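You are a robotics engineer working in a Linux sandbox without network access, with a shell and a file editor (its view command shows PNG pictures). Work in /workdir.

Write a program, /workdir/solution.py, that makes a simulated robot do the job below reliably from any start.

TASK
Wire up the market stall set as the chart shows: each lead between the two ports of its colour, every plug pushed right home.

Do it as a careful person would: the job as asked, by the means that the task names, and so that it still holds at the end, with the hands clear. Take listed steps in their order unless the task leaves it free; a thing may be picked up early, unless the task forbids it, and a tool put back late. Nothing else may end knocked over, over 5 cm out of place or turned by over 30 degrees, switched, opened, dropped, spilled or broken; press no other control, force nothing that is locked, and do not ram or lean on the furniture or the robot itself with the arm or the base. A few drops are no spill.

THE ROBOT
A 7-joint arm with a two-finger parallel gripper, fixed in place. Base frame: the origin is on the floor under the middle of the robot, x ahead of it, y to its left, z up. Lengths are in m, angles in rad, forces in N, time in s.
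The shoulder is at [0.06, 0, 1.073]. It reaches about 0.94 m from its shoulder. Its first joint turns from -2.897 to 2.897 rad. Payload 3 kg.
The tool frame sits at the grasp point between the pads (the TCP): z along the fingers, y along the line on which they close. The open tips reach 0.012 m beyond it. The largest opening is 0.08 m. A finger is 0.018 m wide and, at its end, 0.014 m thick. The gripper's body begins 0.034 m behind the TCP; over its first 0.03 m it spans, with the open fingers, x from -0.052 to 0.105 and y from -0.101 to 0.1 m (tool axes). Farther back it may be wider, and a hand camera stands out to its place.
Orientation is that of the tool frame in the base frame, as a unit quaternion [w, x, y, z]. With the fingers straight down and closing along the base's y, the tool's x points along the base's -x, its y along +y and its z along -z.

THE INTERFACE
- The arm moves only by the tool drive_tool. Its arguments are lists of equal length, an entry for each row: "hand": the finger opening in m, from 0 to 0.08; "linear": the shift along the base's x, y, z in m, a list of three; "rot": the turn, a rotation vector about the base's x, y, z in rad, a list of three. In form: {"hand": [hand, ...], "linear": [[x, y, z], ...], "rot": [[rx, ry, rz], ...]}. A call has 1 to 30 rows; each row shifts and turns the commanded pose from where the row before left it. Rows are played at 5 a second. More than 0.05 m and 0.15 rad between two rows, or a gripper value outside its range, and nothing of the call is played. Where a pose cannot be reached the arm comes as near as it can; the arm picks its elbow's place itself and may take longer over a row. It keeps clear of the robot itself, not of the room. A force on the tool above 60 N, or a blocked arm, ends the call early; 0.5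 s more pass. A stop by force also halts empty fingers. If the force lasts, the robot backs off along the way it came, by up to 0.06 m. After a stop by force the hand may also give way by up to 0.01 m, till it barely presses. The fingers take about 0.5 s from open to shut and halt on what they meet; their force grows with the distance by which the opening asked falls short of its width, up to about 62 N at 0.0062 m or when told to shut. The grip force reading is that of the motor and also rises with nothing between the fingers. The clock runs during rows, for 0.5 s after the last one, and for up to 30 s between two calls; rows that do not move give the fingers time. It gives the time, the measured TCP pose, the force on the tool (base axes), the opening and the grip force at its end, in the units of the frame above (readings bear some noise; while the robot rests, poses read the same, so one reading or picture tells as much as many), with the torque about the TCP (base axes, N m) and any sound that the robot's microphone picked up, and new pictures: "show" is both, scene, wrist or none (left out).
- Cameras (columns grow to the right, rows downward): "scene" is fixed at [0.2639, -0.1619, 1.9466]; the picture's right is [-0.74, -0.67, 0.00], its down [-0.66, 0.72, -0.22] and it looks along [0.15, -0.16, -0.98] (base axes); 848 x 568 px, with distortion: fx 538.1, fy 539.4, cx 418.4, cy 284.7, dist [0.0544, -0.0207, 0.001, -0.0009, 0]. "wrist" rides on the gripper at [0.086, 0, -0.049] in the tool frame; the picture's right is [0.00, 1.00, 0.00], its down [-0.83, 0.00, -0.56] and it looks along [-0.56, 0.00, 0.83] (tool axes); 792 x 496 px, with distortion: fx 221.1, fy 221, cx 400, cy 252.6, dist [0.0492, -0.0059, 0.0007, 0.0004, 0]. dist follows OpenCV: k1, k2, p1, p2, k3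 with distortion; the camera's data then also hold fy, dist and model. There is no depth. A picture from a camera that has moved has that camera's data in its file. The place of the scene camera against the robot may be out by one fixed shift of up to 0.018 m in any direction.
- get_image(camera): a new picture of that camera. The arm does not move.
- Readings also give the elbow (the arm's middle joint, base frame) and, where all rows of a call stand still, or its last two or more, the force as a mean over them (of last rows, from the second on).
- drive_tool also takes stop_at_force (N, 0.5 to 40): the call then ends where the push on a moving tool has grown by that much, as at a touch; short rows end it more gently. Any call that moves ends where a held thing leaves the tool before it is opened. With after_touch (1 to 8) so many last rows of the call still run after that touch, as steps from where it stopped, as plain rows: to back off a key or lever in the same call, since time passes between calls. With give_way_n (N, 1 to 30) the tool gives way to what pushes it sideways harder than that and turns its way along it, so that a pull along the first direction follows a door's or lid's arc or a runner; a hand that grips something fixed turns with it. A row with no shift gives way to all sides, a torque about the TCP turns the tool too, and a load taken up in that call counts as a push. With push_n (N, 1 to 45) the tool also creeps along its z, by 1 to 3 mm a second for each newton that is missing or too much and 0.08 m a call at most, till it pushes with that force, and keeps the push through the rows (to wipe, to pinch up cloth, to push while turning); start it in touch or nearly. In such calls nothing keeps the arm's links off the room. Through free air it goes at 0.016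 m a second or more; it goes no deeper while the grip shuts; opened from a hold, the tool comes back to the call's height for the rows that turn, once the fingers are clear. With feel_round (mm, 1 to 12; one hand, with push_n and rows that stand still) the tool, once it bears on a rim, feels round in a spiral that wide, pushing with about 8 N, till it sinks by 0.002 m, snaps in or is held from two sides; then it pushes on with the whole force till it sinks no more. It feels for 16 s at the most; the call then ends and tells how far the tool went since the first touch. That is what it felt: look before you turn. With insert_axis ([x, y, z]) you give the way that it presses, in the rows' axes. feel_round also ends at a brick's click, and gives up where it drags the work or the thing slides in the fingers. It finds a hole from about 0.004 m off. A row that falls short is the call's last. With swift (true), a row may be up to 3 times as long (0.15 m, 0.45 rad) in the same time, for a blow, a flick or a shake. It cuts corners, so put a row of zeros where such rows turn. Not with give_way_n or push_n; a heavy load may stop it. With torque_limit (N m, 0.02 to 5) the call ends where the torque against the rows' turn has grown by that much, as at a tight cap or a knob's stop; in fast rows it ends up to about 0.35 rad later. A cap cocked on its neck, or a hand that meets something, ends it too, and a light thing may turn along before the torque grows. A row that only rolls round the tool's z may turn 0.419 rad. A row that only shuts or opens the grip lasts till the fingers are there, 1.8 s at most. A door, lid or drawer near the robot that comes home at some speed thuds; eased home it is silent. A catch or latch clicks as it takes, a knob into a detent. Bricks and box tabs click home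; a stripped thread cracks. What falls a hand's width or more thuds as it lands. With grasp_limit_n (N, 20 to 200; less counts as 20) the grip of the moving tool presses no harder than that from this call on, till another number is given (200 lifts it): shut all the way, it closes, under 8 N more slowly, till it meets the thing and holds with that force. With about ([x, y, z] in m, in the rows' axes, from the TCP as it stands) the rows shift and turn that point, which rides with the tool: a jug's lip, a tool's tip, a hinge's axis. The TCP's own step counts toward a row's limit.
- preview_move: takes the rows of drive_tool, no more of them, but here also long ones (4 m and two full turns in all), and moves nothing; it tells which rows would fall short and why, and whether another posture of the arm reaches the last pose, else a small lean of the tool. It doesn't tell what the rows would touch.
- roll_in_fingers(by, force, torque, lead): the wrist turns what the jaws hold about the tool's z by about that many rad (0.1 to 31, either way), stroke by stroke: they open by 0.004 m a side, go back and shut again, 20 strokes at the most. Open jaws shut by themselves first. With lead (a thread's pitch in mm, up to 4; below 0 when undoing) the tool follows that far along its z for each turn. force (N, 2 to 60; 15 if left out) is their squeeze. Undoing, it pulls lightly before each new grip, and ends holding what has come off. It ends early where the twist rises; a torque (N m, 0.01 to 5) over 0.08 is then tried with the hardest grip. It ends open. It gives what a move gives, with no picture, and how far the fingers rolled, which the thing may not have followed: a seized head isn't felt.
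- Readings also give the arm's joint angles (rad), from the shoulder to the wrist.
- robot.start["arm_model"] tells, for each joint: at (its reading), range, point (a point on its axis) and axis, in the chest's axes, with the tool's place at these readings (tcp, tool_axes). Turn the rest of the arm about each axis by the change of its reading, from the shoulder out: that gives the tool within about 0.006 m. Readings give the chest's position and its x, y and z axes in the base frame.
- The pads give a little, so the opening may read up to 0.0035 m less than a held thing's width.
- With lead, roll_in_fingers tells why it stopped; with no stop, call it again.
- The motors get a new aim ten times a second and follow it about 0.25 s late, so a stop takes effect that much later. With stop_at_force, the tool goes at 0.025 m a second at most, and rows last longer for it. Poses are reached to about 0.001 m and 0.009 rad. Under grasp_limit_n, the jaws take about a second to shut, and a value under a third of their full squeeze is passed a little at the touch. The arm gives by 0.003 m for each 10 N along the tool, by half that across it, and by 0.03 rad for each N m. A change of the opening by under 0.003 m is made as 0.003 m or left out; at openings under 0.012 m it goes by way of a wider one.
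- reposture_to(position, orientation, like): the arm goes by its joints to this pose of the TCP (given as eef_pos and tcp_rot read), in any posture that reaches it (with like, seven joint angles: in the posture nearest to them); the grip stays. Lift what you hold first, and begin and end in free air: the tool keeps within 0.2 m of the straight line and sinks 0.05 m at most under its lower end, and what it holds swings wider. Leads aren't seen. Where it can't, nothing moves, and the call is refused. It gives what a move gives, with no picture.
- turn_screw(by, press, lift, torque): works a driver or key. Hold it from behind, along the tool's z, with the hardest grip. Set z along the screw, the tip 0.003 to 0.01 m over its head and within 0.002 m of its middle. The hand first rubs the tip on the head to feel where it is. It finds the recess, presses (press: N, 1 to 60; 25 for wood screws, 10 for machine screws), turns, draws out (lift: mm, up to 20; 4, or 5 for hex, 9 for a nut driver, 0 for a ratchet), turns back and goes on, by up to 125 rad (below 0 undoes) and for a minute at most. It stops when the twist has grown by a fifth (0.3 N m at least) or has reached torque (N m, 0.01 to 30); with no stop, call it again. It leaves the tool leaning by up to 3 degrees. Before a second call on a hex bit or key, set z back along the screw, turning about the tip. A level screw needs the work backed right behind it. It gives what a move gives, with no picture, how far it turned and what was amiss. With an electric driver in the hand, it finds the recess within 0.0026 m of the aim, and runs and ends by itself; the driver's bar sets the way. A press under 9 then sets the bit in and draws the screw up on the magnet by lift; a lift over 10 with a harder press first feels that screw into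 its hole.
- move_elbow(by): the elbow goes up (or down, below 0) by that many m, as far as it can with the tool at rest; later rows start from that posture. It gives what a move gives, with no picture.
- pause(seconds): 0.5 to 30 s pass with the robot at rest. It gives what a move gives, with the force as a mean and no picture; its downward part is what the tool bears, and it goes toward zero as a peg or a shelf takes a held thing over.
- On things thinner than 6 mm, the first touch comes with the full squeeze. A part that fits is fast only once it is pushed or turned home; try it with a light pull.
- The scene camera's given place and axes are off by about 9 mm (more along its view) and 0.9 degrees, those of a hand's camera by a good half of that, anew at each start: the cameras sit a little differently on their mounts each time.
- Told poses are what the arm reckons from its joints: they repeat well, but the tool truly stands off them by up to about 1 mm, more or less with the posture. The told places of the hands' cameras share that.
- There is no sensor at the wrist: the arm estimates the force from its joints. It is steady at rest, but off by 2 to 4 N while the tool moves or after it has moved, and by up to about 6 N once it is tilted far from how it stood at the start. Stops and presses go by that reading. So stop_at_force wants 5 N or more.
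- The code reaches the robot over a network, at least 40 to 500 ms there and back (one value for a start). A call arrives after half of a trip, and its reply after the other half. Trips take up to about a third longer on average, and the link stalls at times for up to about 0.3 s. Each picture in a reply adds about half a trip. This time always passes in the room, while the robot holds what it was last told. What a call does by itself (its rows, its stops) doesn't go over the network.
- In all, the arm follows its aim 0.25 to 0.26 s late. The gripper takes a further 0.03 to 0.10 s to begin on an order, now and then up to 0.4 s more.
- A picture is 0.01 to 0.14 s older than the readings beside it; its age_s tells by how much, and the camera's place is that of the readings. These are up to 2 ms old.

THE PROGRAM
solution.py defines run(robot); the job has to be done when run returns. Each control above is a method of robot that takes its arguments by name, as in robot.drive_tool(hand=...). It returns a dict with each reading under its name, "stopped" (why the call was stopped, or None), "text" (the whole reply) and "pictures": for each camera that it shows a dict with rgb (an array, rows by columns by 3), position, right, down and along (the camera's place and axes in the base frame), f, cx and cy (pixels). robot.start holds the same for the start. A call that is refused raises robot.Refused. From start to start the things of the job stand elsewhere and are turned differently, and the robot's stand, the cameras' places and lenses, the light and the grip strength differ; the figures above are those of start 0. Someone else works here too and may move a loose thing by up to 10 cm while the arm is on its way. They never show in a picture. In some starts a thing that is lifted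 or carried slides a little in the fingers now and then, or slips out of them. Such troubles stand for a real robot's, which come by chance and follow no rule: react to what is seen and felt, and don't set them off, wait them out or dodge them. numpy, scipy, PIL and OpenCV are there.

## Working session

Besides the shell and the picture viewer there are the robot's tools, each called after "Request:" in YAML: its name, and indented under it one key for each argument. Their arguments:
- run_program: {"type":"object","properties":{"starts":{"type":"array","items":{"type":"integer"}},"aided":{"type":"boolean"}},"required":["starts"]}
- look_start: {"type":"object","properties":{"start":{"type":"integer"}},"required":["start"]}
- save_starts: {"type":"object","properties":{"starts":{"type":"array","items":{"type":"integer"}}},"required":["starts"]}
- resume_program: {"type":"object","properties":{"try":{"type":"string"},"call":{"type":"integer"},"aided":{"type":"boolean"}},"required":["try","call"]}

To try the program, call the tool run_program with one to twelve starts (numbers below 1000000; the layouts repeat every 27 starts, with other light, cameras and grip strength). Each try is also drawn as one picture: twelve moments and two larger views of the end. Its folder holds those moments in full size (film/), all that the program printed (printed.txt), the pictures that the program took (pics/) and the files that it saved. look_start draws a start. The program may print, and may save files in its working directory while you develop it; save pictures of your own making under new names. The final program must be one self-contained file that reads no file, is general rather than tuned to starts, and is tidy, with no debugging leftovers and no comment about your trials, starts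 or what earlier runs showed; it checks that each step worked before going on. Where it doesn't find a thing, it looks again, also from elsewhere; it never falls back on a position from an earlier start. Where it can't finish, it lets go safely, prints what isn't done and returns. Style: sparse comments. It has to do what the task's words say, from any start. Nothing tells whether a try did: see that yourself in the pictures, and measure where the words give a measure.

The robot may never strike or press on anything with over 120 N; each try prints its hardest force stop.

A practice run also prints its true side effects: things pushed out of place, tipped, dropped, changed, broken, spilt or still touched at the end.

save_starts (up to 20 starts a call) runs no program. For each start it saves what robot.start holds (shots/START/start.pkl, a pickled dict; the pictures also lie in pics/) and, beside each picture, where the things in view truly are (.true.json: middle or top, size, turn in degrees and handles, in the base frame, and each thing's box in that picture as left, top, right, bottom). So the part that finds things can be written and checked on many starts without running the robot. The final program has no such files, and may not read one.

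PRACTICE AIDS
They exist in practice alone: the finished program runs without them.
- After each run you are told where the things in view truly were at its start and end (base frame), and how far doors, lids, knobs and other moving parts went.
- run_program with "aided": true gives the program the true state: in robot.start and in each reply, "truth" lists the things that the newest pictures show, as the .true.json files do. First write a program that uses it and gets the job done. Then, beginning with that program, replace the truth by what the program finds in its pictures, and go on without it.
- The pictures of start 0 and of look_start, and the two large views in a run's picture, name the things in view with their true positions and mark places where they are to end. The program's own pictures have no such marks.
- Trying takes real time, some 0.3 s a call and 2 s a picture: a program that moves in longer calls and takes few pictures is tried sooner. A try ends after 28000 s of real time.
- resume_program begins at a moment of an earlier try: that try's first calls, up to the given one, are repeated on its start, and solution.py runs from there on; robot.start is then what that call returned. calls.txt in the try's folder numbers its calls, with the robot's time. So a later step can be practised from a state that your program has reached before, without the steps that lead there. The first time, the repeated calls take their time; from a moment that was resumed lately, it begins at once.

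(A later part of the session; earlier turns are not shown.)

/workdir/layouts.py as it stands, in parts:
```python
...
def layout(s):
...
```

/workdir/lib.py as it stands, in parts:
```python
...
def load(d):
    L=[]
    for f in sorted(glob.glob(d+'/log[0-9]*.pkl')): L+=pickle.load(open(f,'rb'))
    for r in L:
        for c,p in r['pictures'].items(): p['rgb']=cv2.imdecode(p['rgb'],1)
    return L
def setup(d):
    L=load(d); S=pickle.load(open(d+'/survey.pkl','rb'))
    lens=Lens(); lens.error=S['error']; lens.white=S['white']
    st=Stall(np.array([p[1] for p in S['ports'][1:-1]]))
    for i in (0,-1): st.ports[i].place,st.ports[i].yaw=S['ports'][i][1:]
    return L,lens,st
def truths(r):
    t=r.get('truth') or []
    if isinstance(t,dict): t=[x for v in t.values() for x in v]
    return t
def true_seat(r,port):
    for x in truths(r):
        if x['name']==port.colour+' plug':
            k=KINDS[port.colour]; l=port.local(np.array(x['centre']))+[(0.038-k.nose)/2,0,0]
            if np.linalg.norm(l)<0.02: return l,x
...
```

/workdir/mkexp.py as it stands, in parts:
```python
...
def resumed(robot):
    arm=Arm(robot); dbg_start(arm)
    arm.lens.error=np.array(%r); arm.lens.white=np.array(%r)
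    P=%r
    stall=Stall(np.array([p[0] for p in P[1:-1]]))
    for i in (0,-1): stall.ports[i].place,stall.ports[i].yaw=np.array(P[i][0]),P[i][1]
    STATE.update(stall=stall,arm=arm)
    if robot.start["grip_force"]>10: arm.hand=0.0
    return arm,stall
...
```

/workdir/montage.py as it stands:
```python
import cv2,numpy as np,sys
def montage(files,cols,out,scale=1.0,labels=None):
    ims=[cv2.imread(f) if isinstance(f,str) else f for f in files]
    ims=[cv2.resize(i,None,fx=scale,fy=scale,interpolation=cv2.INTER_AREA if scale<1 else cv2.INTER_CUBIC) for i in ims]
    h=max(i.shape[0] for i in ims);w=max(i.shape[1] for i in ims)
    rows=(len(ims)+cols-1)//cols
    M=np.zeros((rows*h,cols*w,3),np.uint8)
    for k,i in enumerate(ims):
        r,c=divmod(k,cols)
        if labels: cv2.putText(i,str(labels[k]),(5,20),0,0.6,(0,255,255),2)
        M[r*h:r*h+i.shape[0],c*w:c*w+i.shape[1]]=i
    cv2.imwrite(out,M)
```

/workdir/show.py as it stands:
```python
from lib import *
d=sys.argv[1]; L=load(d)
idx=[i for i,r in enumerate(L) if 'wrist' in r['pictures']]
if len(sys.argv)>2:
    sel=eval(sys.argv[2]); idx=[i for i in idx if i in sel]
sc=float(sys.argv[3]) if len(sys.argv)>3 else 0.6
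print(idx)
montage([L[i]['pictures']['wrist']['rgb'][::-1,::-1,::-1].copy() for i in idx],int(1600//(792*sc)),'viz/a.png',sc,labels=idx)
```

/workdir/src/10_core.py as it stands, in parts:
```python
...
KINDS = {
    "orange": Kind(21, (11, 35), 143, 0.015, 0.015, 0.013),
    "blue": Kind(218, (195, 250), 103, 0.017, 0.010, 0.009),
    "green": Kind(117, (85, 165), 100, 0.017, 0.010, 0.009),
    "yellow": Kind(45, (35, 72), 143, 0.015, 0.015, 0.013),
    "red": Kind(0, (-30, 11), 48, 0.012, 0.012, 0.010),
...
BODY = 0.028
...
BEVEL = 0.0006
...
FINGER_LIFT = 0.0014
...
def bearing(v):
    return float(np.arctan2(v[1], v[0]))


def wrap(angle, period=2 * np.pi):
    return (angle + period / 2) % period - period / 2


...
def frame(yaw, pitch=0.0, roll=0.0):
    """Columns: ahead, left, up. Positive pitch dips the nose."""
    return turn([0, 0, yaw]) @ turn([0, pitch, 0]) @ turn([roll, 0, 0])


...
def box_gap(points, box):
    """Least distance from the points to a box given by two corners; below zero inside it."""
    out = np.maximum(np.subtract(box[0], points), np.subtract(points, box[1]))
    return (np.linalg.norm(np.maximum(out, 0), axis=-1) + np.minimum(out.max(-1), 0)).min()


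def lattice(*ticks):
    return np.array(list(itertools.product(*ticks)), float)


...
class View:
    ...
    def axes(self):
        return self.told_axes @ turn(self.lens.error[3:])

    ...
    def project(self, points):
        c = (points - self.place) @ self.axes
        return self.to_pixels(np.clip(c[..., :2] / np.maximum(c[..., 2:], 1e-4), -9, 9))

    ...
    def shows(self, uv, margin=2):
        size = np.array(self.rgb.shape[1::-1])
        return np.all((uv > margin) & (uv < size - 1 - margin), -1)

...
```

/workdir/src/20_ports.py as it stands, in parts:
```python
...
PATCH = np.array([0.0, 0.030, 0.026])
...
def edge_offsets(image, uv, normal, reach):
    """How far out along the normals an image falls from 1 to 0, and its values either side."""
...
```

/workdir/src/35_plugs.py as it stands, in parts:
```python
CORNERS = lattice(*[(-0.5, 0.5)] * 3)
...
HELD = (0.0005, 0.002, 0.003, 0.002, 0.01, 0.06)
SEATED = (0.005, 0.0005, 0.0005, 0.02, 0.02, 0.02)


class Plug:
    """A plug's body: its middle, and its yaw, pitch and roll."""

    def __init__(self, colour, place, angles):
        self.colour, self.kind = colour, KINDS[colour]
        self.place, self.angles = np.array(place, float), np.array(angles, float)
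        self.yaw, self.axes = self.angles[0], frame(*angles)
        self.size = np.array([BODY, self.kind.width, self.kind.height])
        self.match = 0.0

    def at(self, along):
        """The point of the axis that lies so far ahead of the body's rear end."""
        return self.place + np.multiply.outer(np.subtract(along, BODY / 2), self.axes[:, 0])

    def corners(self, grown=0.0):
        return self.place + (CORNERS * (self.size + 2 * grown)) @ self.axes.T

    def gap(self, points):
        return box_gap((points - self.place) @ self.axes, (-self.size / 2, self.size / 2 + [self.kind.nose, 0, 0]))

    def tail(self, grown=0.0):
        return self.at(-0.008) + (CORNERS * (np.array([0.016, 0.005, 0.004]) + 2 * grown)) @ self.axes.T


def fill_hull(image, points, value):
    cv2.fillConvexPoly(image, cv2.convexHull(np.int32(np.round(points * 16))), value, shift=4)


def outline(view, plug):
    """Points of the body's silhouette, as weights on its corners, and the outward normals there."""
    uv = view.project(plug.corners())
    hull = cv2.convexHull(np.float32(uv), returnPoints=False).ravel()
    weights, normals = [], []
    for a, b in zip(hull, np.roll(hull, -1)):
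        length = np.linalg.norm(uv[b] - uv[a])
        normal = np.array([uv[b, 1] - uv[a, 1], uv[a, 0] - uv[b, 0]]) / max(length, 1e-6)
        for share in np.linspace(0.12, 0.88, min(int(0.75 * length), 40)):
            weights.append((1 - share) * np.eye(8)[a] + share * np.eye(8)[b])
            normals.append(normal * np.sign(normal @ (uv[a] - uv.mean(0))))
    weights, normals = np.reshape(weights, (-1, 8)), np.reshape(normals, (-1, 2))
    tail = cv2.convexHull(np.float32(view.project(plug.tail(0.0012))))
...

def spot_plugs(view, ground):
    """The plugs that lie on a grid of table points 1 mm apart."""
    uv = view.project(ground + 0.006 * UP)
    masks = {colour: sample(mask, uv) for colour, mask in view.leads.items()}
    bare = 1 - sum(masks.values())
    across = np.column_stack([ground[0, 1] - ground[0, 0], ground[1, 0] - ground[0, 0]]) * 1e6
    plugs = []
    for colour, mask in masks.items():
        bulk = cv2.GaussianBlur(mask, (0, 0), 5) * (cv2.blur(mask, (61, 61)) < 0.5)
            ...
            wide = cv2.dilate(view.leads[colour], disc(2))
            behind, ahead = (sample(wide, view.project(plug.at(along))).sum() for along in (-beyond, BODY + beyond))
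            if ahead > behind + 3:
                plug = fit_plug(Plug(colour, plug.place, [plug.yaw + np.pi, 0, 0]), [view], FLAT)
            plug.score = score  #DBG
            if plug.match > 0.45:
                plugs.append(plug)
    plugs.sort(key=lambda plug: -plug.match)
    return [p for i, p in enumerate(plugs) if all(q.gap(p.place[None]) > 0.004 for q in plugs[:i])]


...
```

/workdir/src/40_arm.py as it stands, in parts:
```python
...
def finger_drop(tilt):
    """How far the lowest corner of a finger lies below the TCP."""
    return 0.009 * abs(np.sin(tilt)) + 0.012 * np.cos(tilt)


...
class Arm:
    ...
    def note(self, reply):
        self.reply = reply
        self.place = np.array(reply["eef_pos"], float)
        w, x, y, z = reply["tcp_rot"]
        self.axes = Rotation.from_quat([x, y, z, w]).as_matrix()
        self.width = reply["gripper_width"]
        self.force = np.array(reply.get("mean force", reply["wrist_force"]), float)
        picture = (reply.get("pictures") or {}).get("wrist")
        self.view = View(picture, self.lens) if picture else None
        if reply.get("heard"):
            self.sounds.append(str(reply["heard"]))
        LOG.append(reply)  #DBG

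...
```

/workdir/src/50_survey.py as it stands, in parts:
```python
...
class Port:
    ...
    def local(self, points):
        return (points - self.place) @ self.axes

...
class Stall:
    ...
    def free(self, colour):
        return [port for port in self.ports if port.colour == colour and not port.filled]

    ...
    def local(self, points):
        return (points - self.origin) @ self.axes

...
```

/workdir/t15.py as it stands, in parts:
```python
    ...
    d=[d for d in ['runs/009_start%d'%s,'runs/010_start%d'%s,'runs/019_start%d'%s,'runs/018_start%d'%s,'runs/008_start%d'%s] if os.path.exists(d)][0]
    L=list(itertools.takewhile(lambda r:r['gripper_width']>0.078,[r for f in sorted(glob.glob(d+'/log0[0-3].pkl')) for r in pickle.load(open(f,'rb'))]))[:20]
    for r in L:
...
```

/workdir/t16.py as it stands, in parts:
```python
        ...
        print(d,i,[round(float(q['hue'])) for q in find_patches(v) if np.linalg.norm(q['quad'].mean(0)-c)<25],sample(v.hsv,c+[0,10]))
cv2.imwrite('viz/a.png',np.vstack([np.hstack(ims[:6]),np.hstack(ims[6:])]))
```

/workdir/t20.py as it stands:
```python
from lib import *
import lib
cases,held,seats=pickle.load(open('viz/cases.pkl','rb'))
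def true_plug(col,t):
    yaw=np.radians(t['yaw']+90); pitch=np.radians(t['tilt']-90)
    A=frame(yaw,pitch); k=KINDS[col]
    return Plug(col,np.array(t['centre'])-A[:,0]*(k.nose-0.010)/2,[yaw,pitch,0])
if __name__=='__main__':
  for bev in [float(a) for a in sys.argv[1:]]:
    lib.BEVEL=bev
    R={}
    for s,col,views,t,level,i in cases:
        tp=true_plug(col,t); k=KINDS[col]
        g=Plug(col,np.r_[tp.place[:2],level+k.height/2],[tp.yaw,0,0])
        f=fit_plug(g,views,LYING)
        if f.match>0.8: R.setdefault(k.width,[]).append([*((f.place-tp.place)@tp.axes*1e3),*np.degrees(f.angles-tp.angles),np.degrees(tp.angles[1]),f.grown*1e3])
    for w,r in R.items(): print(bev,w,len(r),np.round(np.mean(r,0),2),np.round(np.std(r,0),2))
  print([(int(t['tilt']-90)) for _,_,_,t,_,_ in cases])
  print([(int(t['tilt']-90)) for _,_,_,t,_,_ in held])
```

```bash
cd /workdir && cat > t21.py <<'E'
from lib import *
d=sys.argv[1]; L,lens,st=setup('runs/'+d); k=int(sys.argv[2]); port=st.ports[k]
for i in range(int(sys.argv[3]),int(sys.argv[4])):
    r=L[i]; ts=[x for x in truths(r) if x['name']==port.colour+' plug']
    t=min(ts,key=lambda x:np.linalg.norm(np.subtract(x['centre'],r['eef_pos']))) if ts else None
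    w,x,y,z=r['tcp_rot']; A=Rotation.from_quat([x,y,z,w]).as_matrix(); zz=A[:,2]@port.axes; yy=A[:,1]@port.axes
    print(i,'P' if r['pictures'] else ' ',np.round(port.local(np.array(r['eef_pos']))*1e3,1),'tilt %.1f yaw %.1f roll %.1f'%tuple(np.degrees([np.arctan2(zz[0],-zz[2]),-yy[0],yy[2]])),'F',np.round(np.array(r['wrist_force'])@port.axes),'T',np.round(np.array(r['wrist_torque'])@port.axes,2),r['gripper_width'],r['grip_force'],t and (np.round(port.local(np.array(t['centre']))*1e3,1).tolist(),round(wrap(t['yaw']+90-np.degrees(port.yaw),360)),t['tilt']-90),r.get('heard',''))
E
python t21.py 019_start7 6 281 298; python t21.py 019_start7 2 66 76
```

```text
281 P [-61.2  30.1  45.6] tilt 31.5 yaw -0.1 roll 0.2 F [-5. -0.  1.] T [-0.07 -0.42  0.05] 0.0159 58.5 ([-47.9, 29.3, 34.4], 0, 0) 
282   [-52.2  -0.5   9.7] tilt 31.5 yaw -0.1 roll 0.3 F [-4.  0.  2.] T [-0.16 -0.34 -0.03] 0.0159 57.8 ([-38.9, -1.0, -1.6], 0, 0) 
283   [-44.3  -0.2   9.9] tilt 31.5 yaw -0.1 roll 0.2 F [-2.  0.  0.] T [-0.11 -0.22  0.05] 0.0159 58.2 ([-30.9, -0.3, -1.6], 0, 0) 
284   [-39.6   0.4  10.7] tilt 31.6 yaw -0.1 roll 0.2 F [-3. -2.  1.] T [-0.01 -0.31  0.21] 0.0159 57.7 ([-26.4, 0.4, -0.6], 0, 0) 
285   [-36.   -0.3  10.9] tilt 31.5 yaw 0.0 roll 0.2 F [-7.  1.  2.] T [-0.05 -0.31  0.13] 0.0159 58.3 ([-23.1, -1.0, -0.6], 0, 0) 
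286   [-35.   -0.5  11. ] tilt 31.3 yaw 0.1 roll 0.2 F [-10.   1.   0.] T [-0.14 -0.26 -0.01] 0.0159 57.9 ([-22.3, -0.4, -0.6], 0, 0) 
287   [-35.5  -0.6  10.8] tilt 31.7 yaw -0.0 roll 0.2 F [ 1. -0. -0.] T [-0.07 -0.44  0.01] 0.0159 57.7 ([-22.3, -0.4, -0.6], 0, 0) 
288   [-33.4  -1.4  15.4] tilt 30.3 yaw 2.5 roll -0.1 F [-11.  10.   2.] T [-0.01 -0.3   0.33] 0.0159 57.5 ([-20.9, -0.6, 2.4], 2, -8) 
289   [-32.8  -0.2  14.7] tilt 31.3 yaw -0.2 roll -0.1 F [-21.   6.   5.] T [ 0.08 -0.26  0.31] 0.0159 58.0 ([-20.0, -0.1, 2.4], 0, -7) 
290   [-32.7  -0.1  14.9] tilt 30.9 yaw -0.0 roll -0.1 F [-29.   7.   6.] T [ 0.12 -0.16  0.3 ] 0.0159 57.9 ([-20.0, -0.1, 2.4], 0, -7) 
291   [-32.1  -0.1  15.7] tilt 28.3 yaw -0.4 roll -0.1 F [-29.   7.   5.] T [ 0.15 -0.25  0.27] 0.0159 58.0 ([-20.0, -0.1, 2.4], 0, -8) 
292   [-32.7  -0.3  13.3] tilt 33.4 yaw -0.1 roll -0.2 F [-29.   6.   8.] T [0.06 0.02 0.26] 0.0159 58.4 ([-19.5, -0.9, 1.4], 0, -4) 
293   [-32.2  -1.3  14.5] tilt 31.1 yaw 1.7 roll -0.2 F [-26.   7.   4.] T [ 0.07 -0.19  0.23] 0.0159 58.1 ([-19.5, -0.9, 2.4], 2, -6) 
294   [-32.    0.6  14.5] tilt 31.1 yaw -2.1 roll -0.3 F [-26.   5.   3.] T [ 0.06 -0.29  0.32] 0.0159 58.3 ([-19.2, 0.5, 1.4], -2, -6) 
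295   [-31.9  -0.5  14.4] tilt 31.1 yaw -0.3 roll -0.1 F [-26.   6.   5.] T [ 0.07 -0.11  0.43] 0.0159 58.4 ([-19.5, -0.9, 1.4], 0, -6) 
296   [-32.   -0.4  14.2] tilt 31.6 yaw -0.5 roll -0.2 F [-8.  5.  1.] T [ 0.08 -0.25  0.43] 0.0159 58.2 ([-19.5, -0.9, 1.4], 0, -5) 
297   [-32.   -0.5  14.2] tilt 31.7 yaw -0.3 roll -0.2 F [-9. 10.  1.] T [ 0.1  -0.27  0.46] 0.0159 57.9 ([-19.5, -0.9, 1.4], 0, -5) 
66   [-129.8   36.1  -24.1] tilt 31.2 yaw 9.8 roll 0.1 F [-3. -1.  1.] T [-0.06 -0.32 -0.02] 0.0159 57.9 ([-116.6, 38.5, -35.5], 9, 0) 
67 P [-61.8 -30.3  45.9] tilt 31.9 yaw -0.2 roll 0.1 F [-3. -1.  1.] T [-0.03 -0.29  0.04] 0.0159 57.8 ([-48.5, -31.1, 34.5], -1, 0) 
68   [-52.7  -0.5   9.9] tilt 31.9 yaw -0.0 roll 0.2 F [-3. -1. -1.] T [-0.01 -0.34  0.06] 0.0159 58.1 ([-39.5, -0.4, -1.5], -1, 0) 
69   [-44.4  -0.1  10.1] tilt 31.9 yaw -0.2 roll 0.1 F [-2. -0. -0.] T [-0.11 -0.26  0.03] 0.0159 57.9 ([-30.9, -0.5, -1.5], -1, 0) 
70   [-39.5  -0.7   9.5] tilt 31.8 yaw -0.0 roll 0.2 F [-2. -0.  0.] T [-0.13 -0.23 -0.03] 0.0159 58.1 ([-26.7, -1.2, -1.5], -1, 0) 
71   [-35.8   0.4  10.7] tilt 31.8 yaw -0.1 roll 0.2 F [-7. -0.  1.] T [-0.33 -0.28 -0.06] 0.0159 58.1 ([-22.3, -0.6, -0.5], -1, 0) 
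72   [-34.6   0.6  11. ] tilt 31.8 yaw 0.0 roll 0.3 F [-9.  0.  2.] T [-0.32 -0.3  -0.02] 0.0159 58.0 ([-21.5, 0.0, -0.5], -1, 0) 
73   [-56.    0.4  10.4] tilt 31.8 yaw -0.0 roll 0.2 F [-3. -0.  0.] T [ 0.03 -0.38  0.08] 0.0159 58.0 ([-42.3, 0.1, -0.5], -1, 0) 
74   [-108.    -1.1    2.4] tilt 31.9 yaw 0.0 roll 0.3 F [-3. -0.  1.] T [-0.15 -0.26  0.  ] 0.0159 58.0 ([-94.9, -1.3, -8.5], -1, 0) 
75   [-108.    -1.   -22.7] tilt 31.9 yaw -0.1 roll 0.2 F [-2.  0.  2.] T [-0.18 -0.18 -0.08] 0.0159 59.0 ([-94.9, -1.3, -33.5], -1, 0) 
```

```bash
cd /workdir && cat > t22.py <<'E'
from layouts import *
from t20 import true_plug
COL={'orange':(0,128,255),'blue':(255,80,0),'green':(0,170,0),'yellow':(0,200,220),'red':(0,0,220)}
ims=[]
def loop(a,b,length=0.36):
    t=np.linspace(0,1,40)[:,None]
    for c in np.arange(0.05,0.4,0.005):
        P=(1-t)**3*a.at(-0.038)+3*t*(1-t)**2*a.at(-0.038-c)+3*t*t*(1-t)*b.at(-0.038-c)+t**3*b.at(-0.038)
        if np.linalg.norm(np.diff(P,axis=0),axis=1).sum()>length: return P
for s in range(27):
    st,arm,T=layout(s)
    im=np.full((220,420,3),255,np.uint8)
    def px(p):
        l=st.local(p); return np.int32(np.stack([220-l[...,1]*400,45-l[...,0]*400],-1))
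    for dev,boxes in BODIES.items():
        p=st.on(dev)[0]; cv2.fillConvexPoly(im,cv2.convexHull(px(p.place+lattice(*zip(*boxes[0]))@p.axes.T)),(190,190,190))
    for c in KINDS:
        a,b=st.free(c); cv2.polylines(im,[px(loop(a,b))],False,COL[c],1,cv2.LINE_AA)
        for x in T.get(c+' plug',[]):
            p=true_plug(c,dict(x,tilt=90)); cv2.fillConvexPoly(im,cv2.convexHull(px(p.corners())),COL[c]); cv2.line(im,px(p.at(0)),px(p.at(-0.04)),COL[c],2)
    cv2.putText(im,str(s),(5,210),0,0.6,(0,0,0),2)
    ims.append(im)
ims.append(ims[0]*0)
cv2.imwrite('viz/a.png',np.vstack([np.hstack(ims[i:i+4]) for i in range(0,28,4)]))
E
python t22.py
```

```text
(no output)
```

View /workdir/viz/a.png

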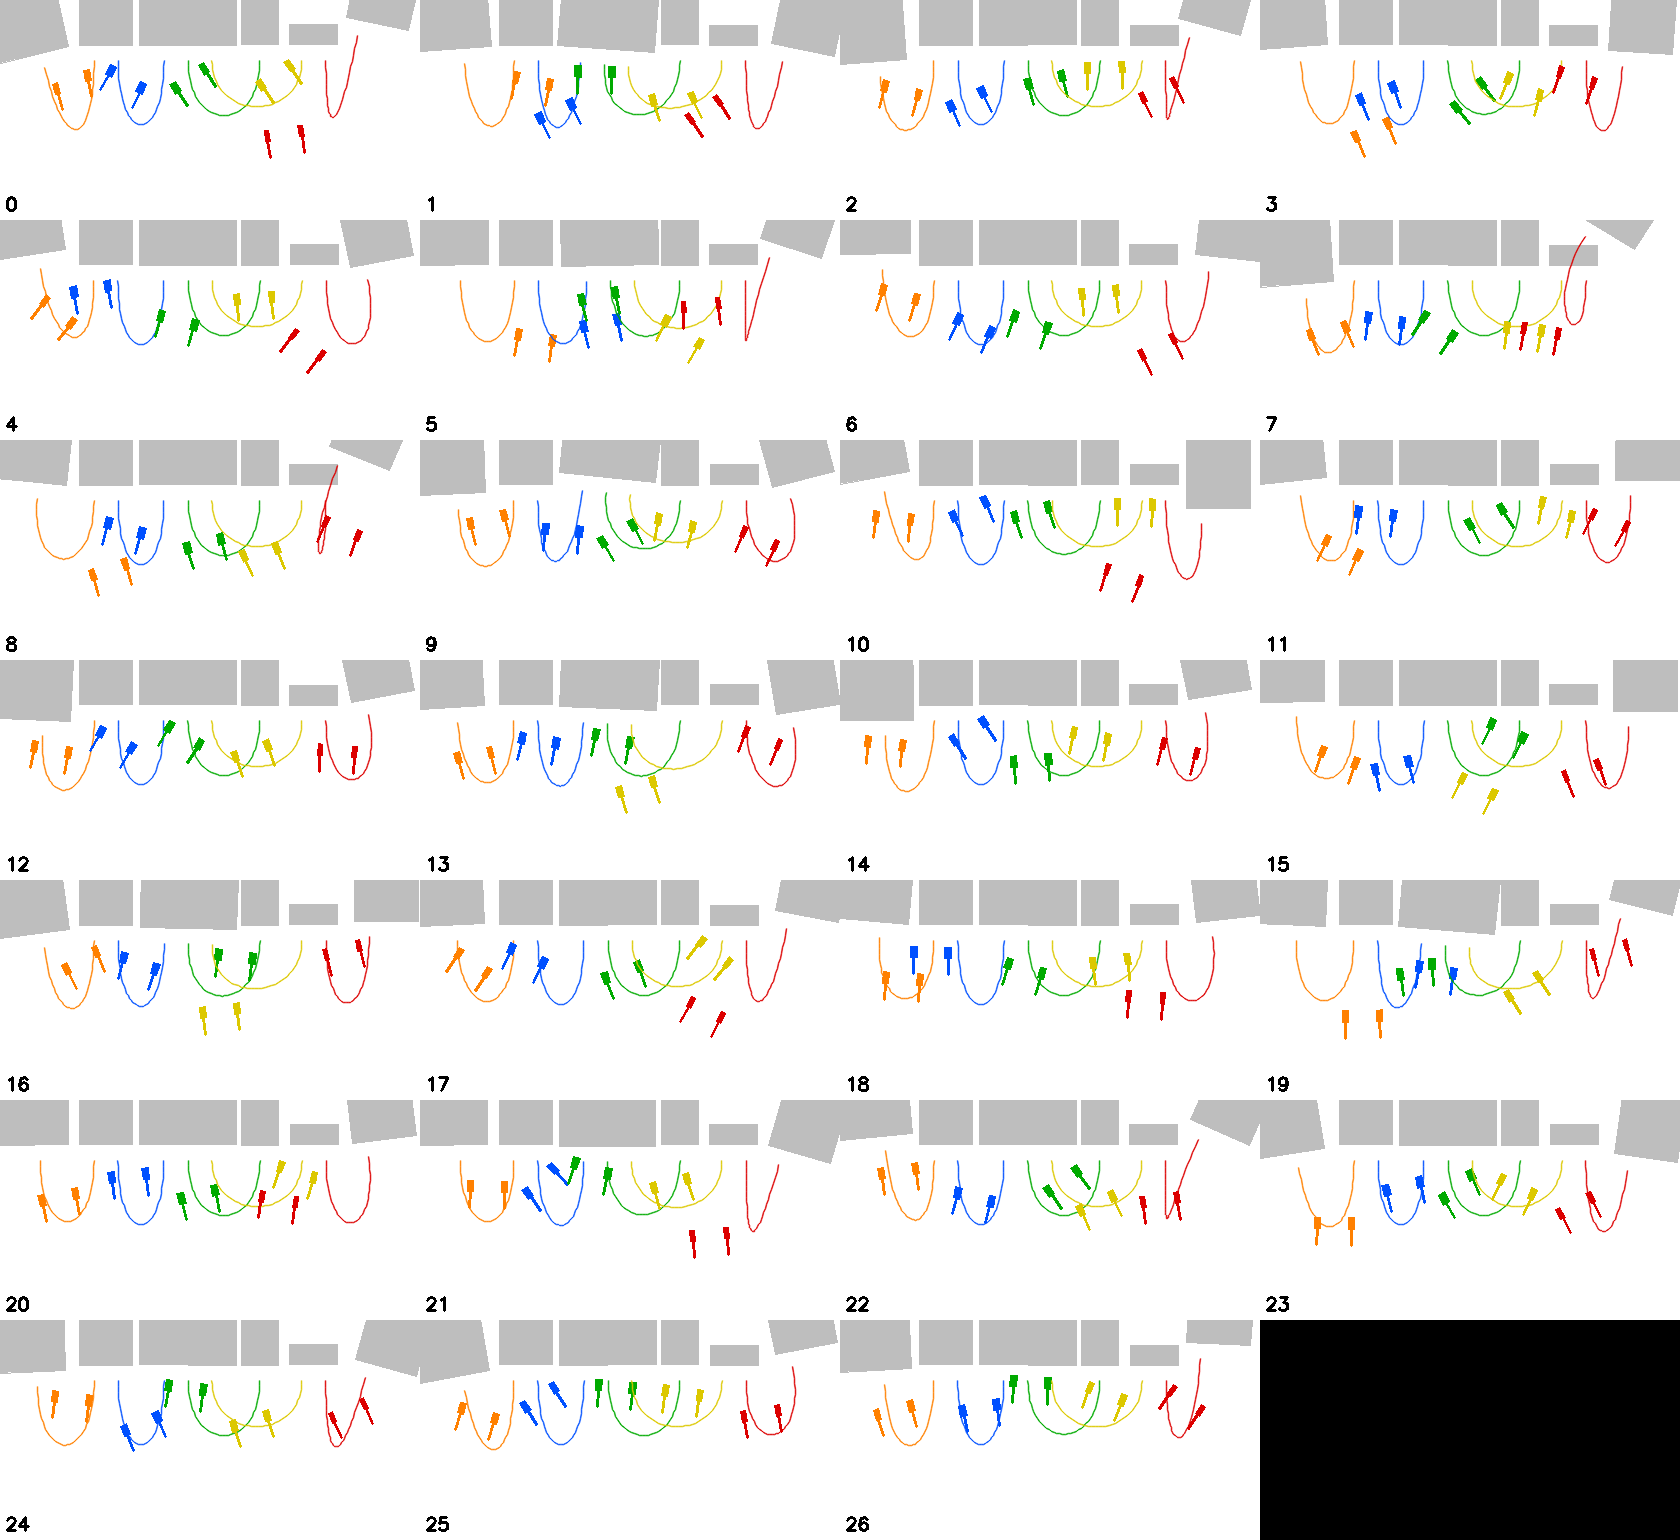

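```bash
cd /workdir && python - <<'E'
import re
s=open('src/35_plugs.py').read()
old=s[s.index('class Plug:'):s.index('def spot_plugs')]
new='''class Plug:
    """A plug's body, or another box of its colour: its middle, and its yaw, pitch and roll."""

    def __init__(self, colour, place, angles, size=None):
        self.colour, self.kind = colour, KINDS[colour]
        self.place, self.angles = np.array(place, float), np.array(angles, float)
        self.yaw, self.axes = self.angles[0], frame(*angles)
        self.size = np.array([BODY, self.kind.width, self.kind.height]) if size is None else size
        self.match = 0.0

    def at(self, along):
        """The point of the axis that lies so far ahead of the body's rear end."""
        return self.place + np.multiply.outer(np.subtract(along, BODY / 2), self.axes[:, 0])

    def corners(self, grown=0.0):
        return self.place + (CORNERS * (self.size + 2 * grown)) @ self.axes.T

    def gap(self, points):
        return box_gap((points - self.place) @ self.axes, (-self.size / 2, self.size / 2 + [self.kind.nose, 0, 0]))

    def is_at(self, other):
        return self.gap(other.place[None]) < 0.004

    def tail(self, grown=0.0):
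        return self.at(-0.008) + (CORNERS * (np.array([0.016, 0.005, 0.004]) + 2 * grown)) @ self.axes.T


def fill_hull(image, points, value):
    cv2.fillConvexPoly(image, cv2.convexHull(np.int32(np.round(points * 16))), value, shift=4)


def outline(view, plug, covers):
    """Points of the silhouette that no cover hides, as weights on the corners, and the outward normals there."""
    uv = view.project(plug.corners())
    hull = cv2.convexHull(np.float32(uv), returnPoints=False).ravel()
    weights, normals = [], []
    for a, b in zip(hull, np.roll(hull, -1)):
        length = np.linalg.norm(uv[b] - uv[a])
        normal = np.array([uv[b, 1] - uv[a, 1], uv[a, 0] - uv[b, 0]]) / max(length, 1e-6)
        for share in np.linspace(0.12, 0.88, min(int(0.75 * length), 40)):
            weights.append((1 - share) * np.eye(8)[a] + share * np.eye(8)[b])
            normals.append(normal * np.sign(normal @ (uv[a] - uv.mean(0))))
    weights, normals = np.reshape(weights, (-1, 8)), np.reshape(normals, (-1, 2))
    clear = view.shows(weights @ uv, 4)
    for cover in covers:
        hull = cv2.convexHull(np.float32(view.project(cover)))
        clear &= np.array([cv2.pointPolygonTest(hull, tuple(p), False) < 0 for p in weights @ uv + 1.5 * normals], bool)
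    return weights[clear], normals[clear]


def fit_plug(plug, views, slack, covers=()):
    """Fits the body's silhouette to the views."""
    def posed(x):
        return Plug(plug.colour, plug.place + plug.axes @ x[:3], plug.angles + x[3:6], plug.size)

    def misfit(x):
        corners = posed(x).corners(x[6] - BEVEL)
        return np.concatenate([((view.project(w @ corners) - uv) * n).sum(1) for view, w, n, uv in edges])

    x, scale = np.zeros(7), np.r_[slack, 0.0002]
    tints = [view.tint(plug.colour, view.project(plug.corners())) for view in views]
    for reach in (4, 3, 2.5, 2.5):
        edges, count, now = [], 0, posed(x)
        for view, tint in zip(views, tints):
            weights, normals = outline(view, now, [now.tail(0.0012), *covers])
            uv = view.project(weights @ now.corners(x[6] - BEVEL))
            offset, inner, outer = edge_offsets(tint, uv, normals, reach)
            good = (inner > 0.25) & (np.abs(outer) < 0.35 * inner)
            edges.append((view, weights[good], normals[good], (uv + offset[:, None] * normals)[good]))
            count += len(uv)
        x = least_squares(lambda x: np.r_[misfit(x), np.tile(x / scale, 9) / 3], x, x_scale=scale,
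                          loss="soft_l1", f_scale=0.4, max_nfev=6).x
    fitted = posed(x)
    fitted.match = (np.abs(misfit(x)) < 0.8).sum() / max(count, 20)
    fitted.grown = x[6]  #DBG
    return fitted


def fit_seated(port, views):
    """The port's patch and the plug in it, each fitted where the other does not adjoin it."""
    angles = [port.yaw, 0, 0]
    patch = Plug(port.colour, port.place, angles, PATCH + 2 * BEVEL)
    plug = max((fit_plug(Plug(port.colour, port.at(ahead - BODY / 2), angles), views, SEATED, [patch.corners(0.001)])
                for ahead in (0, -0.005, -0.01, 0.005)), key=lambda fit: fit.match)
    covers = [plug.corners(0.001), plug.tail(0.001)]
    patch = max((fit_plug(Plug(port.colour, place, angles, patch.size), views, PRINTED, covers)
                 for place in (port.place, plug.at(BODY))), key=lambda fit: fit.match)
    return patch, plug


'''
s=s.replace(old,new).replace("SEATED = (0.005, 0.0005, 0.0005, 0.02, 0.02, 0.02)","SEATED = (0.005, 0.002, 0.001, 0.02, 0.02, 0.02)\nPRINTED = (0.005, 0.002, 0.0005, 0.01, 0.001, 0.001)")
s=s.replace("if all(q.gap(p.place[None]) > 0.004 for q in plugs[:i])]","if not any(q.is_at(p) for q in plugs[:i])]")
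open('src/35_plugs.py','w').write(s)
E
mv src/60_work.py old_60_work.py
cat > t23.py <<'E'
from lib import *
import time
cases,held,seats=pickle.load(open('viz/cases.pkl','rb'))
from collections import defaultdict
G=defaultdict(list)
for s,st,v,T,i in seats: G[s].append((i,st,v,T))
for s,g in G.items():
    print(s,[(i,int(st.local(v.place)[1]*1e3)) for i,st,v,T in g])
    st=g[0][1]
    for k,port in enumerate(st.ports[1:-1],1):
        tr=[true_seat({'truth':T},port) for i,_,v,T in g]
        use=[(v,t) for (i,_,v,T),t in zip(g,tr) if t and abs(port.local(v.place)[1])<0.2]
        if not use: continue
        ref=use[-1][1][0]; vs=[]
        for v,t in use:
            if np.abs(t[0]-ref).max()<0.0009 and all(np.linalg.norm(v.place-w.place)>0.02 for w in vs): vs.append(v)
        t0=time.time(); patch,plug=fit_seated(port,vs)
        print('  ',k,[int(port.local(v.place)[1]*1e3) for v in vs],'true',np.round(ref*1e3,1),'plug',np.round(port.local(plug.at(BODY))*1e3,1),'%.2f'%plug.match,'patch',np.round(port.local(patch.place)*1e3,1),'%.2f'%patch.match,'gap %.1f'%(1e3*(patch.place-plug.at(BODY))@port.axes[:,0]))
print(time.time()-t0)
E
python t23.py
```

```text
019_start0 [(335, -353), (337, -371), (339, -263), (340, -150), (341, -98), (357, -98), (358, 51), (359, 82), (360, 199), (361, 381), (362, 419), (578, 380)]
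   1 [-115, 66, 104] true [0.1 0.5 0.4] plug [ 0.3  0.6 -0.3] 1.00 patch [ 0.4  0.4 -0.1] 1.00 gap 0.0
   2 [-172, -55, 127, 165] true [-0.4  0.2  0.4] plug [ 0.   0.7 -0. ] 1.00 patch [ 0.1  0.4 -0.1] 0.99 gap 0.1
   3 [-88, -57, 59] true [-0.1  0.8 -0.6] plug [-0.8  1.6 -0.8] 0.99 patch [ 0.6  0.1 -0.3] 1.00 gap 1.4
   4 [-178, -28, 2, 119] true [-0.1 -0.1 -0.7] plug [ 0.3  0.4 -0.2] 0.99 patch [ 0.4  0.1 -0.1] 1.00 gap 0.1
   5 [-170, -118, 31, 61, 179] true [-0.2 -0.3  0.3] plug [0.  0.  0.1] 1.00 patch [ 0.3  0.1 -0.2] 1.00 gap 0.3
   6 [-163, -50, 1, 151, 182] true [-0.7 -0.2 -0.7] plug [-0.2 -0.2 -0.5] 0.98 patch [ 0.2  0.2 -0.1] 1.00 gap 0.4
   7 [-148, -166, -58, 54, 106] true [ 0.2 -0.1  0.4] plug [-0.7  0.3 -0. ] 0.87 patch [ 0.5  0.  -0.2] 0.87 gap 1.2
019_start2 [(452, 381), (453, 197), (454, 49), (455, -153), (456, -299), (457, -299), (546, -299), (547, -297), (548, -152), (549, 50), (550, 197), (551, 380)]
   1 [65, -117] true [-0.6  0.2 -0.6] plug [-0.6 -0.4  0.3] 1.00 patch [-0.5 -0.5  0.3] 1.00 gap 0.2
   2 [125, -57] true [-0.1 -0.  -0.6] plug [-0.2 -0.4  0.2] 1.00 patch [-0.3 -0.3  0.2] 1.00 gap -0.2
   3 [57, -90] true [-0.6  0.4 -0.7] plug [-0.2  0.2  0.2] 1.00 patch [-0.  -0.1  0.2] 1.00 gap 0.2
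   4 [117, -30] true [-0.1  0.1 -0.9] plug [-0.5  0.1  0.3] 1.00 patch [-0.2 -0.   0.2] 1.00 gap 0.3
   5 [177, 29, -172] true [ 0.3  0.2 -0.9] plug [ 0.  -0.1  0.2] 1.00 patch [ 0.1 -0.1 -0.1] 1.00 gap 0.0
   6 [149, -52, -198] true [ 0.3  0.3 -1. ] plug [0.4 0.4 0.1] 1.00 patch [ 0.4  0.1 -0.1] 1.00 gap 0.0
   7 [52, -93] true [ 0.4 -0.  -0.9] plug [0.4 0.1 0. ] 1.00 patch [0.3 0.1 0.1] 1.00 gap -0.1
   8 [112, -33] true [-0.9  0.4 -0.9] plug [ 0.   0.1 -0.4] 1.00 patch [0.2 0.1 0.2] 1.00 gap 0.2
019_start4 [(152, 415), (162, 414), (423, -357), (424, -379), (425, -360), (426, -149), (427, 52), (428, 82), (443, 83), (444, 200), (445, 142), (461, 143)]
   1 [-114, -172] true [-0.8 -0.6 -1.2] plug [-1.3 -0.2 -0.7] 1.00 patch [-1.1 -0.5 -0.2] 1.00 gap 0.2
   2 [-112] true [-0.8 -1.3 -1.2] plug [-0.9 -0.3 -0.2] 1.00 patch [-1.  -0.5 -0.1] 1.00 gap -0.1
   3 [3] true [2.8 2.5 0.1] plug [2.5 3.4 0.1] 0.85 patch [2.5 2.8 0.1] 1.00 gap 0.0
   4 [63] true [1.6 2.1 0.1] plug [ 1.1  3.3 -0.1] 1.00 patch [1.5 3.  0. ] 1.00 gap 0.4
   5 [123] true [-0.5  1.9  0.1] plug [ 0.6  3.  -0.3] 1.00 patch [ 0.2  3.2 -0. ] 1.00 gap -0.4
   6 [-49, 152, 182] true [-1.5 -0.3 -1.1] plug [-0.8  0.7 -0.4] 1.00 patch [-0.4 -0.1 -0.8] 1.00 gap 0.4
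   7 [-152, -174, 55] true [-1.7 -0.6  0.1] plug [-1.3  0.2 -0.3] 1.00 patch [-1.1  0.1 -0.4] 1.00 gap 0.1
019_start7 [(302, -106), (317, -107), (387, -207), (402, -207), (506, 383), (521, 384), (567, 363), (568, 383), (569, 312), (570, 194), (571, 46), (572, 77)]
   2 [128, 108, 56, -60, -178] true [ 0.4  0.7 -0.4] plug [ 0.5  0.2 -0. ] 1.00 patch [ 0.1 -0.1 -0. ] 1.00 gap -0.4
   3 [171, 54, -93, -63] true [-0.1  0.9 -0.4] plug [-0.1  0.4  0.1] 1.00 patch [ 0.2 -0.  -0. ] 1.00 gap 0.3
   5 [174, 26, 56] true [-0.4 -0.  -0.6] plug [0.1 0.2 0.4] 1.00 patch [0.1 0.1 0.1] 1.00 gap -0.0
   6 [-107, 146, 177] true [-3.4 -0.5  0.5] plug [-2.7 -0.2  0.7] 1.00 patch [ 0.3 -0.1  0.1] 1.00 gap 3.0
   7 [-2] true [-2.3  0.5 -0.4] plug [-2.2 -0.1  0.1] 1.00 patch [ 0.4 -0.2 -0. ] 0.94 gap 2.6
019_start10 [(259, 426), (269, 425), (422, -376), (423, -426), (424, -263), (425, -151), (426, -99), (427, 51), (428, 21), (429, 81), (430, 198), (431, 141)]
   1 [-116, -173] true [-0.3  1.3  0.4] plug [-0.2  0.4  0. ] 1.00 patch [-0.3  0.2 -0.1] 0.99 gap -0.1
   2 [171, -173, -56, -113] true [-0.5  1.3  0.1] plug [ 0.5  0.6 -0.1] 1.00 patch [ 0.5  0.5 -0.4] 0.99 gap -0.0
   3 [-88, -118, -58, 58, 1] true [-0.2  1.  -0.7] plug [-0.6  0.5 -0.3] 0.99 patch [-0.2  0.3 -0.1] 1.00 gap 0.3
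   4 [-179, -28, -58, 1, 118, 61] true [0.2 1.4 0.3] plug [-0.4  0.2 -0.1] 0.99 patch [ 0.   0.3 -0.2] 1.00 gap 0.4
   7 [-171, -58, 53, 105] true [-0.5  1.5  0.5] plug [-0.8  1.1  0. ] 0.99 patch [0.3 0.1 0. ] 0.84 gap 1.1
019_start17 [(255, -369), (256, -412), (257, -262), (258, -150), (259, 52), (260, 199), (261, 142), (262, 388), (263, 317), (264, 426), (400, 388), (401, 426)]
   2 [-55, -112, 133, 62, 171] true [-0.1  1.   0.1] plug [ 0.1  0.8 -0.1] 1.00 patch [ 0.5 -0.  -0.2] 1.00 gap 0.4
   3 [-88, 59, 2, 176] true [0.3 0.9 0.2] plug [0.2 0.1 0.1] 1.00 patch [ 0.3 -0.1  0.1] 1.00 gap 0.1
   4 [-28, 119, 62] true [-0.5 -0.   0.1] plug [-0.   0.2  0.5] 1.00 patch [ 0.4 -0.1  0.1] 1.00 gap 0.4
   5 [-170, 31, 179, 122] true [-0.4  0.9  0.1] plug [-0.2  0.   0.1] 1.00 patch [0.2 0.  0.2] 1.00 gap 0.4
   6 [-162, -50, 152] true [-0.1 -0.   0.1] plug [ 0.2 -0.   0.1] 1.00 patch [ 0.3  0.1 -0.2] 1.00 gap 0.1
   7 [-164, -57, 54] true [-0.6  0.9  0.1] plug [-0.1  0.2 -0.1] 1.00 patch [ 0.1 -0.1 -0.2] 1.00 gap 0.1
0.31766557693481445
```

```bash
cd /workdir && cat > t24.py <<'E'
from t20 import *
R=[]
for s,col,view,t,(p,A),i in held:
    tp=true_plug(col,t); yaw=bearing(A[:,2]); k=KINDS[col]
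    F=frame(yaw); rel=(tp.place-p)@F
    above=FINGER_LIFT+finger_drop(0.55)-k.height/2
    exp=Plug(col,p+F@[rel[0],0,-above],[yaw,0,0])
    f=fit_plug(exp,[view],HELD); g=fit_plug(exp,[view],(0.002,0.002,0.003,0.002,0.1,0.06))
    tip=lambda q:(q.at(BODY+k.nose)-tp.at(BODY+k.nose))@F*1e3
    R.append([*tip(exp)[1:],*tip(f)[1:],*tip(g),np.degrees(g.angles[1]-tp.angles[1]),np.degrees(tp.angles[1]),f.match])
    if abs(R[-1][-2])>1.5 or np.abs(R[-1][:4]).max()>1.5: print(s,i,col,np.round(R[-1],1),round(g.match,1))
R=np.array(R); ok=(np.abs(R[:,-2])<1.5)&(np.abs(R[:,1])<2)
print(len(R),ok.sum(),np.round(R[ok].mean(0),2),np.round(R[ok].std(0),2))
E
python t24.py
```

```text
019_start2 172 red [-0.8 -0.5 -1.2 -0.3  1.2 -1.2 -0.8 -1.3  2.   0.3] 0.3
019_start2 186 red [ 0.6  1.7  1.2  0.7  1.   1.1  1.3 -4.7  4.   0.4] 0.4
019_start2 207 red [ 0.3  1.   0.2  1.   0.1  0.2  0.3 -1.9  3.   0.6] 0.6
019_start2 249 red [ 0.6  0.5 -0.1  0.8  1.  -0.1  0.6 -3.9  4.   0.3] 0.3
019_start2 263 red [ 0.6 -1.3 -0.2 -1.6  1.1 -0.2 -1.6  3.  -3.   0.6] 0.6
019_start2 277 red [ 0.7 -1.3  0.5 -1.6  1.   0.4 -1.7  2.1 -2.   0.4] 0.4
019_start2 290 red [  0.   -3.3   0.5  -4.6   1.3   0.5  -4.1   9.2 -10.    0.4] 0.4
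019_start2 303 red [-0.1 -2.9  0.6 -3.4  1.2  0.6 -3.3  7.7 -8.   0.4] 0.4
019_start2 406 blue [-1.8 -0.2 -2.4  1.5 -0.3 -2.4 -0.1  1.1  0.   0.8] 0.5
019_start2 422 blue [-1.4 -0.7 -1.6  0.  -0.4 -1.6  1.5 -2.1  0.   0.5] 1.0
019_start2 438 blue [-1.2 -0.5 -1.7  1.5 -0.8 -1.7 -0.5  1.3  0.   0.8] 0.5
019_start4 30 blue [ 0.8  1.1  0.6  1.7 -0.2  0.6  2.  -2.2  0.   0.9] 0.9
019_start4 47 blue [ 0.9  1.2  1.   1.8 -0.3  1.   2.  -2.   0.   0.9] 0.9
019_start4 242 green [ 0.5  0.5  0.6  0.2  0.1  0.6  0.1  2.4 -2.   1. ] 0.8
019_start4 287 green [ 1.   1.8  1.2  2.1 -0.1  1.2  2.4 -2.3  0.   1. ] 1.0
019_start7 48 blue [ 0.6  0.6  0.4 -0.1  0.1  0.4 -0.1  1.7 -2.   0.9] 0.9
019_start7 215 green [-0.2  0.1  0.   1.6  0.4  0.1  1.9 -3.4  0.   1. ] 0.9
019_start7 253 green [  0.3  -6.2  -0.2  -5.6   1.   -0.2  -6.5  15.7 -14.    0.6] 0.5
019_start7 366 yellow [-0.3  3.9 -0.5  3.8  0.2 -0.5  2.8  2.2  0.   0.4] 0.5
019_start7 419 yellow [-1.1  1.9 -1.2  1.5 -0.  -1.1  1.9 -1.7  0.   0.7] 0.7
019_start10 53 yellow [-1.6  5.2 -1.6  5.2 -0.1 -1.5  4.2  2.   0.   0.3] 0.3
019_start10 72 yellow [-0.7  6.1 -0.8  6.1  0.2 -0.8  5.4 -1.6  3.   0.4] 0.3
019_start10 91 blue [-1.3  4.9 -1.1  4.8 -0.6 -1.1  4.8 -1.9  2.   0.2] 0.2
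019_start10 110 blue [-1.   4.2 -1.   4.1 -1.  -1.   4.   0.3  0.   0.1] 0.1
019_start10 129 blue [-1.8  5.  -1.9  4.9 -0.4 -1.9  4.9  0.1  0.   0.1] 0.1
019_start10 175 green [-0.1  4.9  0.1  4.8 -0.8  0.1  4.6  0.6  0.   0.2] 0.2
019_start10 243 orange [-0.2  4.6 -0.3  4.5 -0.4 -0.3  4.   1.1  0.   0.4] 0.4
019_start10 287 orange [-0.3  4.8 -0.4  4.8  0.3 -0.4  3.7  2.2  0.   0.4] 0.3
72 52 [ 0.33  0.26  0.29  0.82  0.02  0.29  0.58 -0.42  0.    0.79] [0.74 0.63 0.82 0.58 0.71 0.83 1.03 1.53 0.   0.17]
```

```bash
cd /workdir && python sum.py 019_start2 160 310; python t21.py 019_start2 9 166 178 | cut -c1-60,95-; python t21.py 019_start2 9 286 292 | cut -c1-60,95-; python show.py runs/019_start2 "[166,167,172,284,285,290]" 1.0
```

```text
#166 r1. (-96,-369,0|5,2,-1 m1.0)>9  nosight h(-0.5,0.6|0,1 m0.4) !STOP60@173 SETDOWN L L
#180 r2. (-69,-368,-0|4,0,-0 m1.0)>9  nosight h(0.2,-1.5|-0,1 m0.3) !STOP60@187 SETDOWN L L
#194 r3......... (-94,-325,-0|6,0,1 m1.0)>8  h(0.2,-0.6|0,-0 m0.6) 1.0:0 1.5:4 3.1:5 3.8:7 4.6:9 5.8:14 7.9:13 9.7:17*
#222 r0. (-111,-210,1|19,3,-2 m0.8)>9 D61/b13 SHIFT
#231 r1.. (-122,-251,1|27,3,-0 m1.0)>9  h(-0.5,-2.0|-0,0 m0.4) SETDOWN L L
#244 r2. (-90,-266,0|-1,0,6 m1.0)>9  h(-0.6,0.9|0,4 m0.2) !STOP60@250 SETDOWN L L
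#257 r3. (-96,-394,1|-50,5,-0 m1.0)>9  nosight h(-0.4,0.3|0,-0 m0.6) !STOP76@264 SETDOWN L L
#271 r4. (-94,-422,1|-53,2,5 m1.0)>9  nosight h(-0.3,-1.7|-0,-3 m0.5) !STOP123@278 SETDOWN L L
#285 r5. (-67,-343,2|-19,8,-1 m0.9)>9  h(0.6,-0.2|0,-4 m0.5) !STOP67@291 SETDOWN L L
#298 r6. (-92,-371,2|-41,5,-2 m0.9)>9  h(0.9,-0.1|0,-5 m0.5) !STOP78@304 SETDOWN L L
166 P [-202.9    8.8   74. ] tilt 2.5 yaw 13.6 roll -1.1 F [ 0.0304 0.0 ([-210.0, 78.9, -34.5], 53, 0) 
167 P [-159.7  -46.7   34.7] tilt 26.8 yaw 17.7 roll -0.7 F ] 0.0403 0.0 ([-145.5, -43.2, -34.5], 19, 0) 
168   [-164.   -48.1   -4.4] tilt 31.6 yaw 17.4 roll -0.9 F .0194 0.0 ([-145.5, -43.2, -34.5], 19, 0) 
169   [-162.2  -48.3  -24.1] tilt 31.6 yaw 17.5 roll -0.8 F ] 0.0194 0.0 ([-145.5, -43.2, -34.5], 19, 0) 
170   [-162.4  -48.2  -24.5] tilt 31.6 yaw 17.5 roll -0.8 F ] 0.011 32.4 ([-145.5, -43.2, -33.5], 18, 0) 
171 P [-107.8   33.4   43.6] tilt 32.9 yaw -2.0 roll -0.7 F ] 0.011 33.5 ([-90.4, 32.7, 34.5], -2, 3) 
172 P [-88.8 -27.6  43.5] tilt 32.9 yaw -2.0 roll -0.7 F [-0.011 32.7 ([-71.0, -28.4, 34.5], -2, 2) 
173   [-74.7 -13.1  25.7] tilt 32.9 yaw -2.0 roll -0.7 F [ 0.011 32.6 ([-57.2, -13.7, 16.5], -2, 2) 
174   [-138.6  -41.     2.1] tilt 32.2 yaw 14.0 roll 0.3 F [ 0.011 32.8 ([-121.3, -36.4, -7.5], 14, 3) 
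175   [-138.6  -40.5  -23.6] tilt 32.3 yaw 14.1 roll 0.2 F [ 0.011 33.0 ([-121.3, -36.4, -32.5], 14, 3) 
176   [-138.5  -40.7  -23.6] tilt 32.3 yaw 13.9 roll 0.2 F [ 0.0201 0.0 ([-120.4, -36.1, -34.5], 18, 0) 
177   [-149.4  -43.6   23.1] tilt 32.2 yaw 14.0 roll 0.3 F [ 0.0201 0.0 ([-120.4, -36.1, -34.5], 18, 0) 
286 P [-136.9   -8.6   35.7] tilt 28.3 yaw -8.0 roll 0.1 F [ 0.0399 0.0 ([-125.0, -12.2, -31.5], -4, -10) 
287   [-141.4   -9.5   -0.7] tilt 33.6 yaw -5.0 roll 0.2 F [ 0.019 0.1 ([-125.0, -12.2, -31.5], -4, -10) 
288   [-142.2   -9.8  -20.8] tilt 33.5 yaw -5.0 roll 0.2 F [ 0.019 0.0 ([-125.0, -12.2, -31.5], -4, -10) 
289   [-142.2   -9.9  -20.7] tilt 33.6 yaw -4.5 roll 0.2 F [011 33.0 ([-125.3, -11.2, -31.5], -5, -9) 
290 P [-106.6   31.    46.7] tilt 33.3 yaw -0.6 roll 0.0 F [ 0.011 32.9 ([-89.7, 30.8, 35.5], -1, -10) 
291   [-81.9  16.9  30.7] tilt 33.5 yaw -0.6 roll -0.1 F [1.1 32.9 ([-65.2, 16.4, 19.5], -1, -8) 
[166, 167, 172, 284, 285, 290]
```

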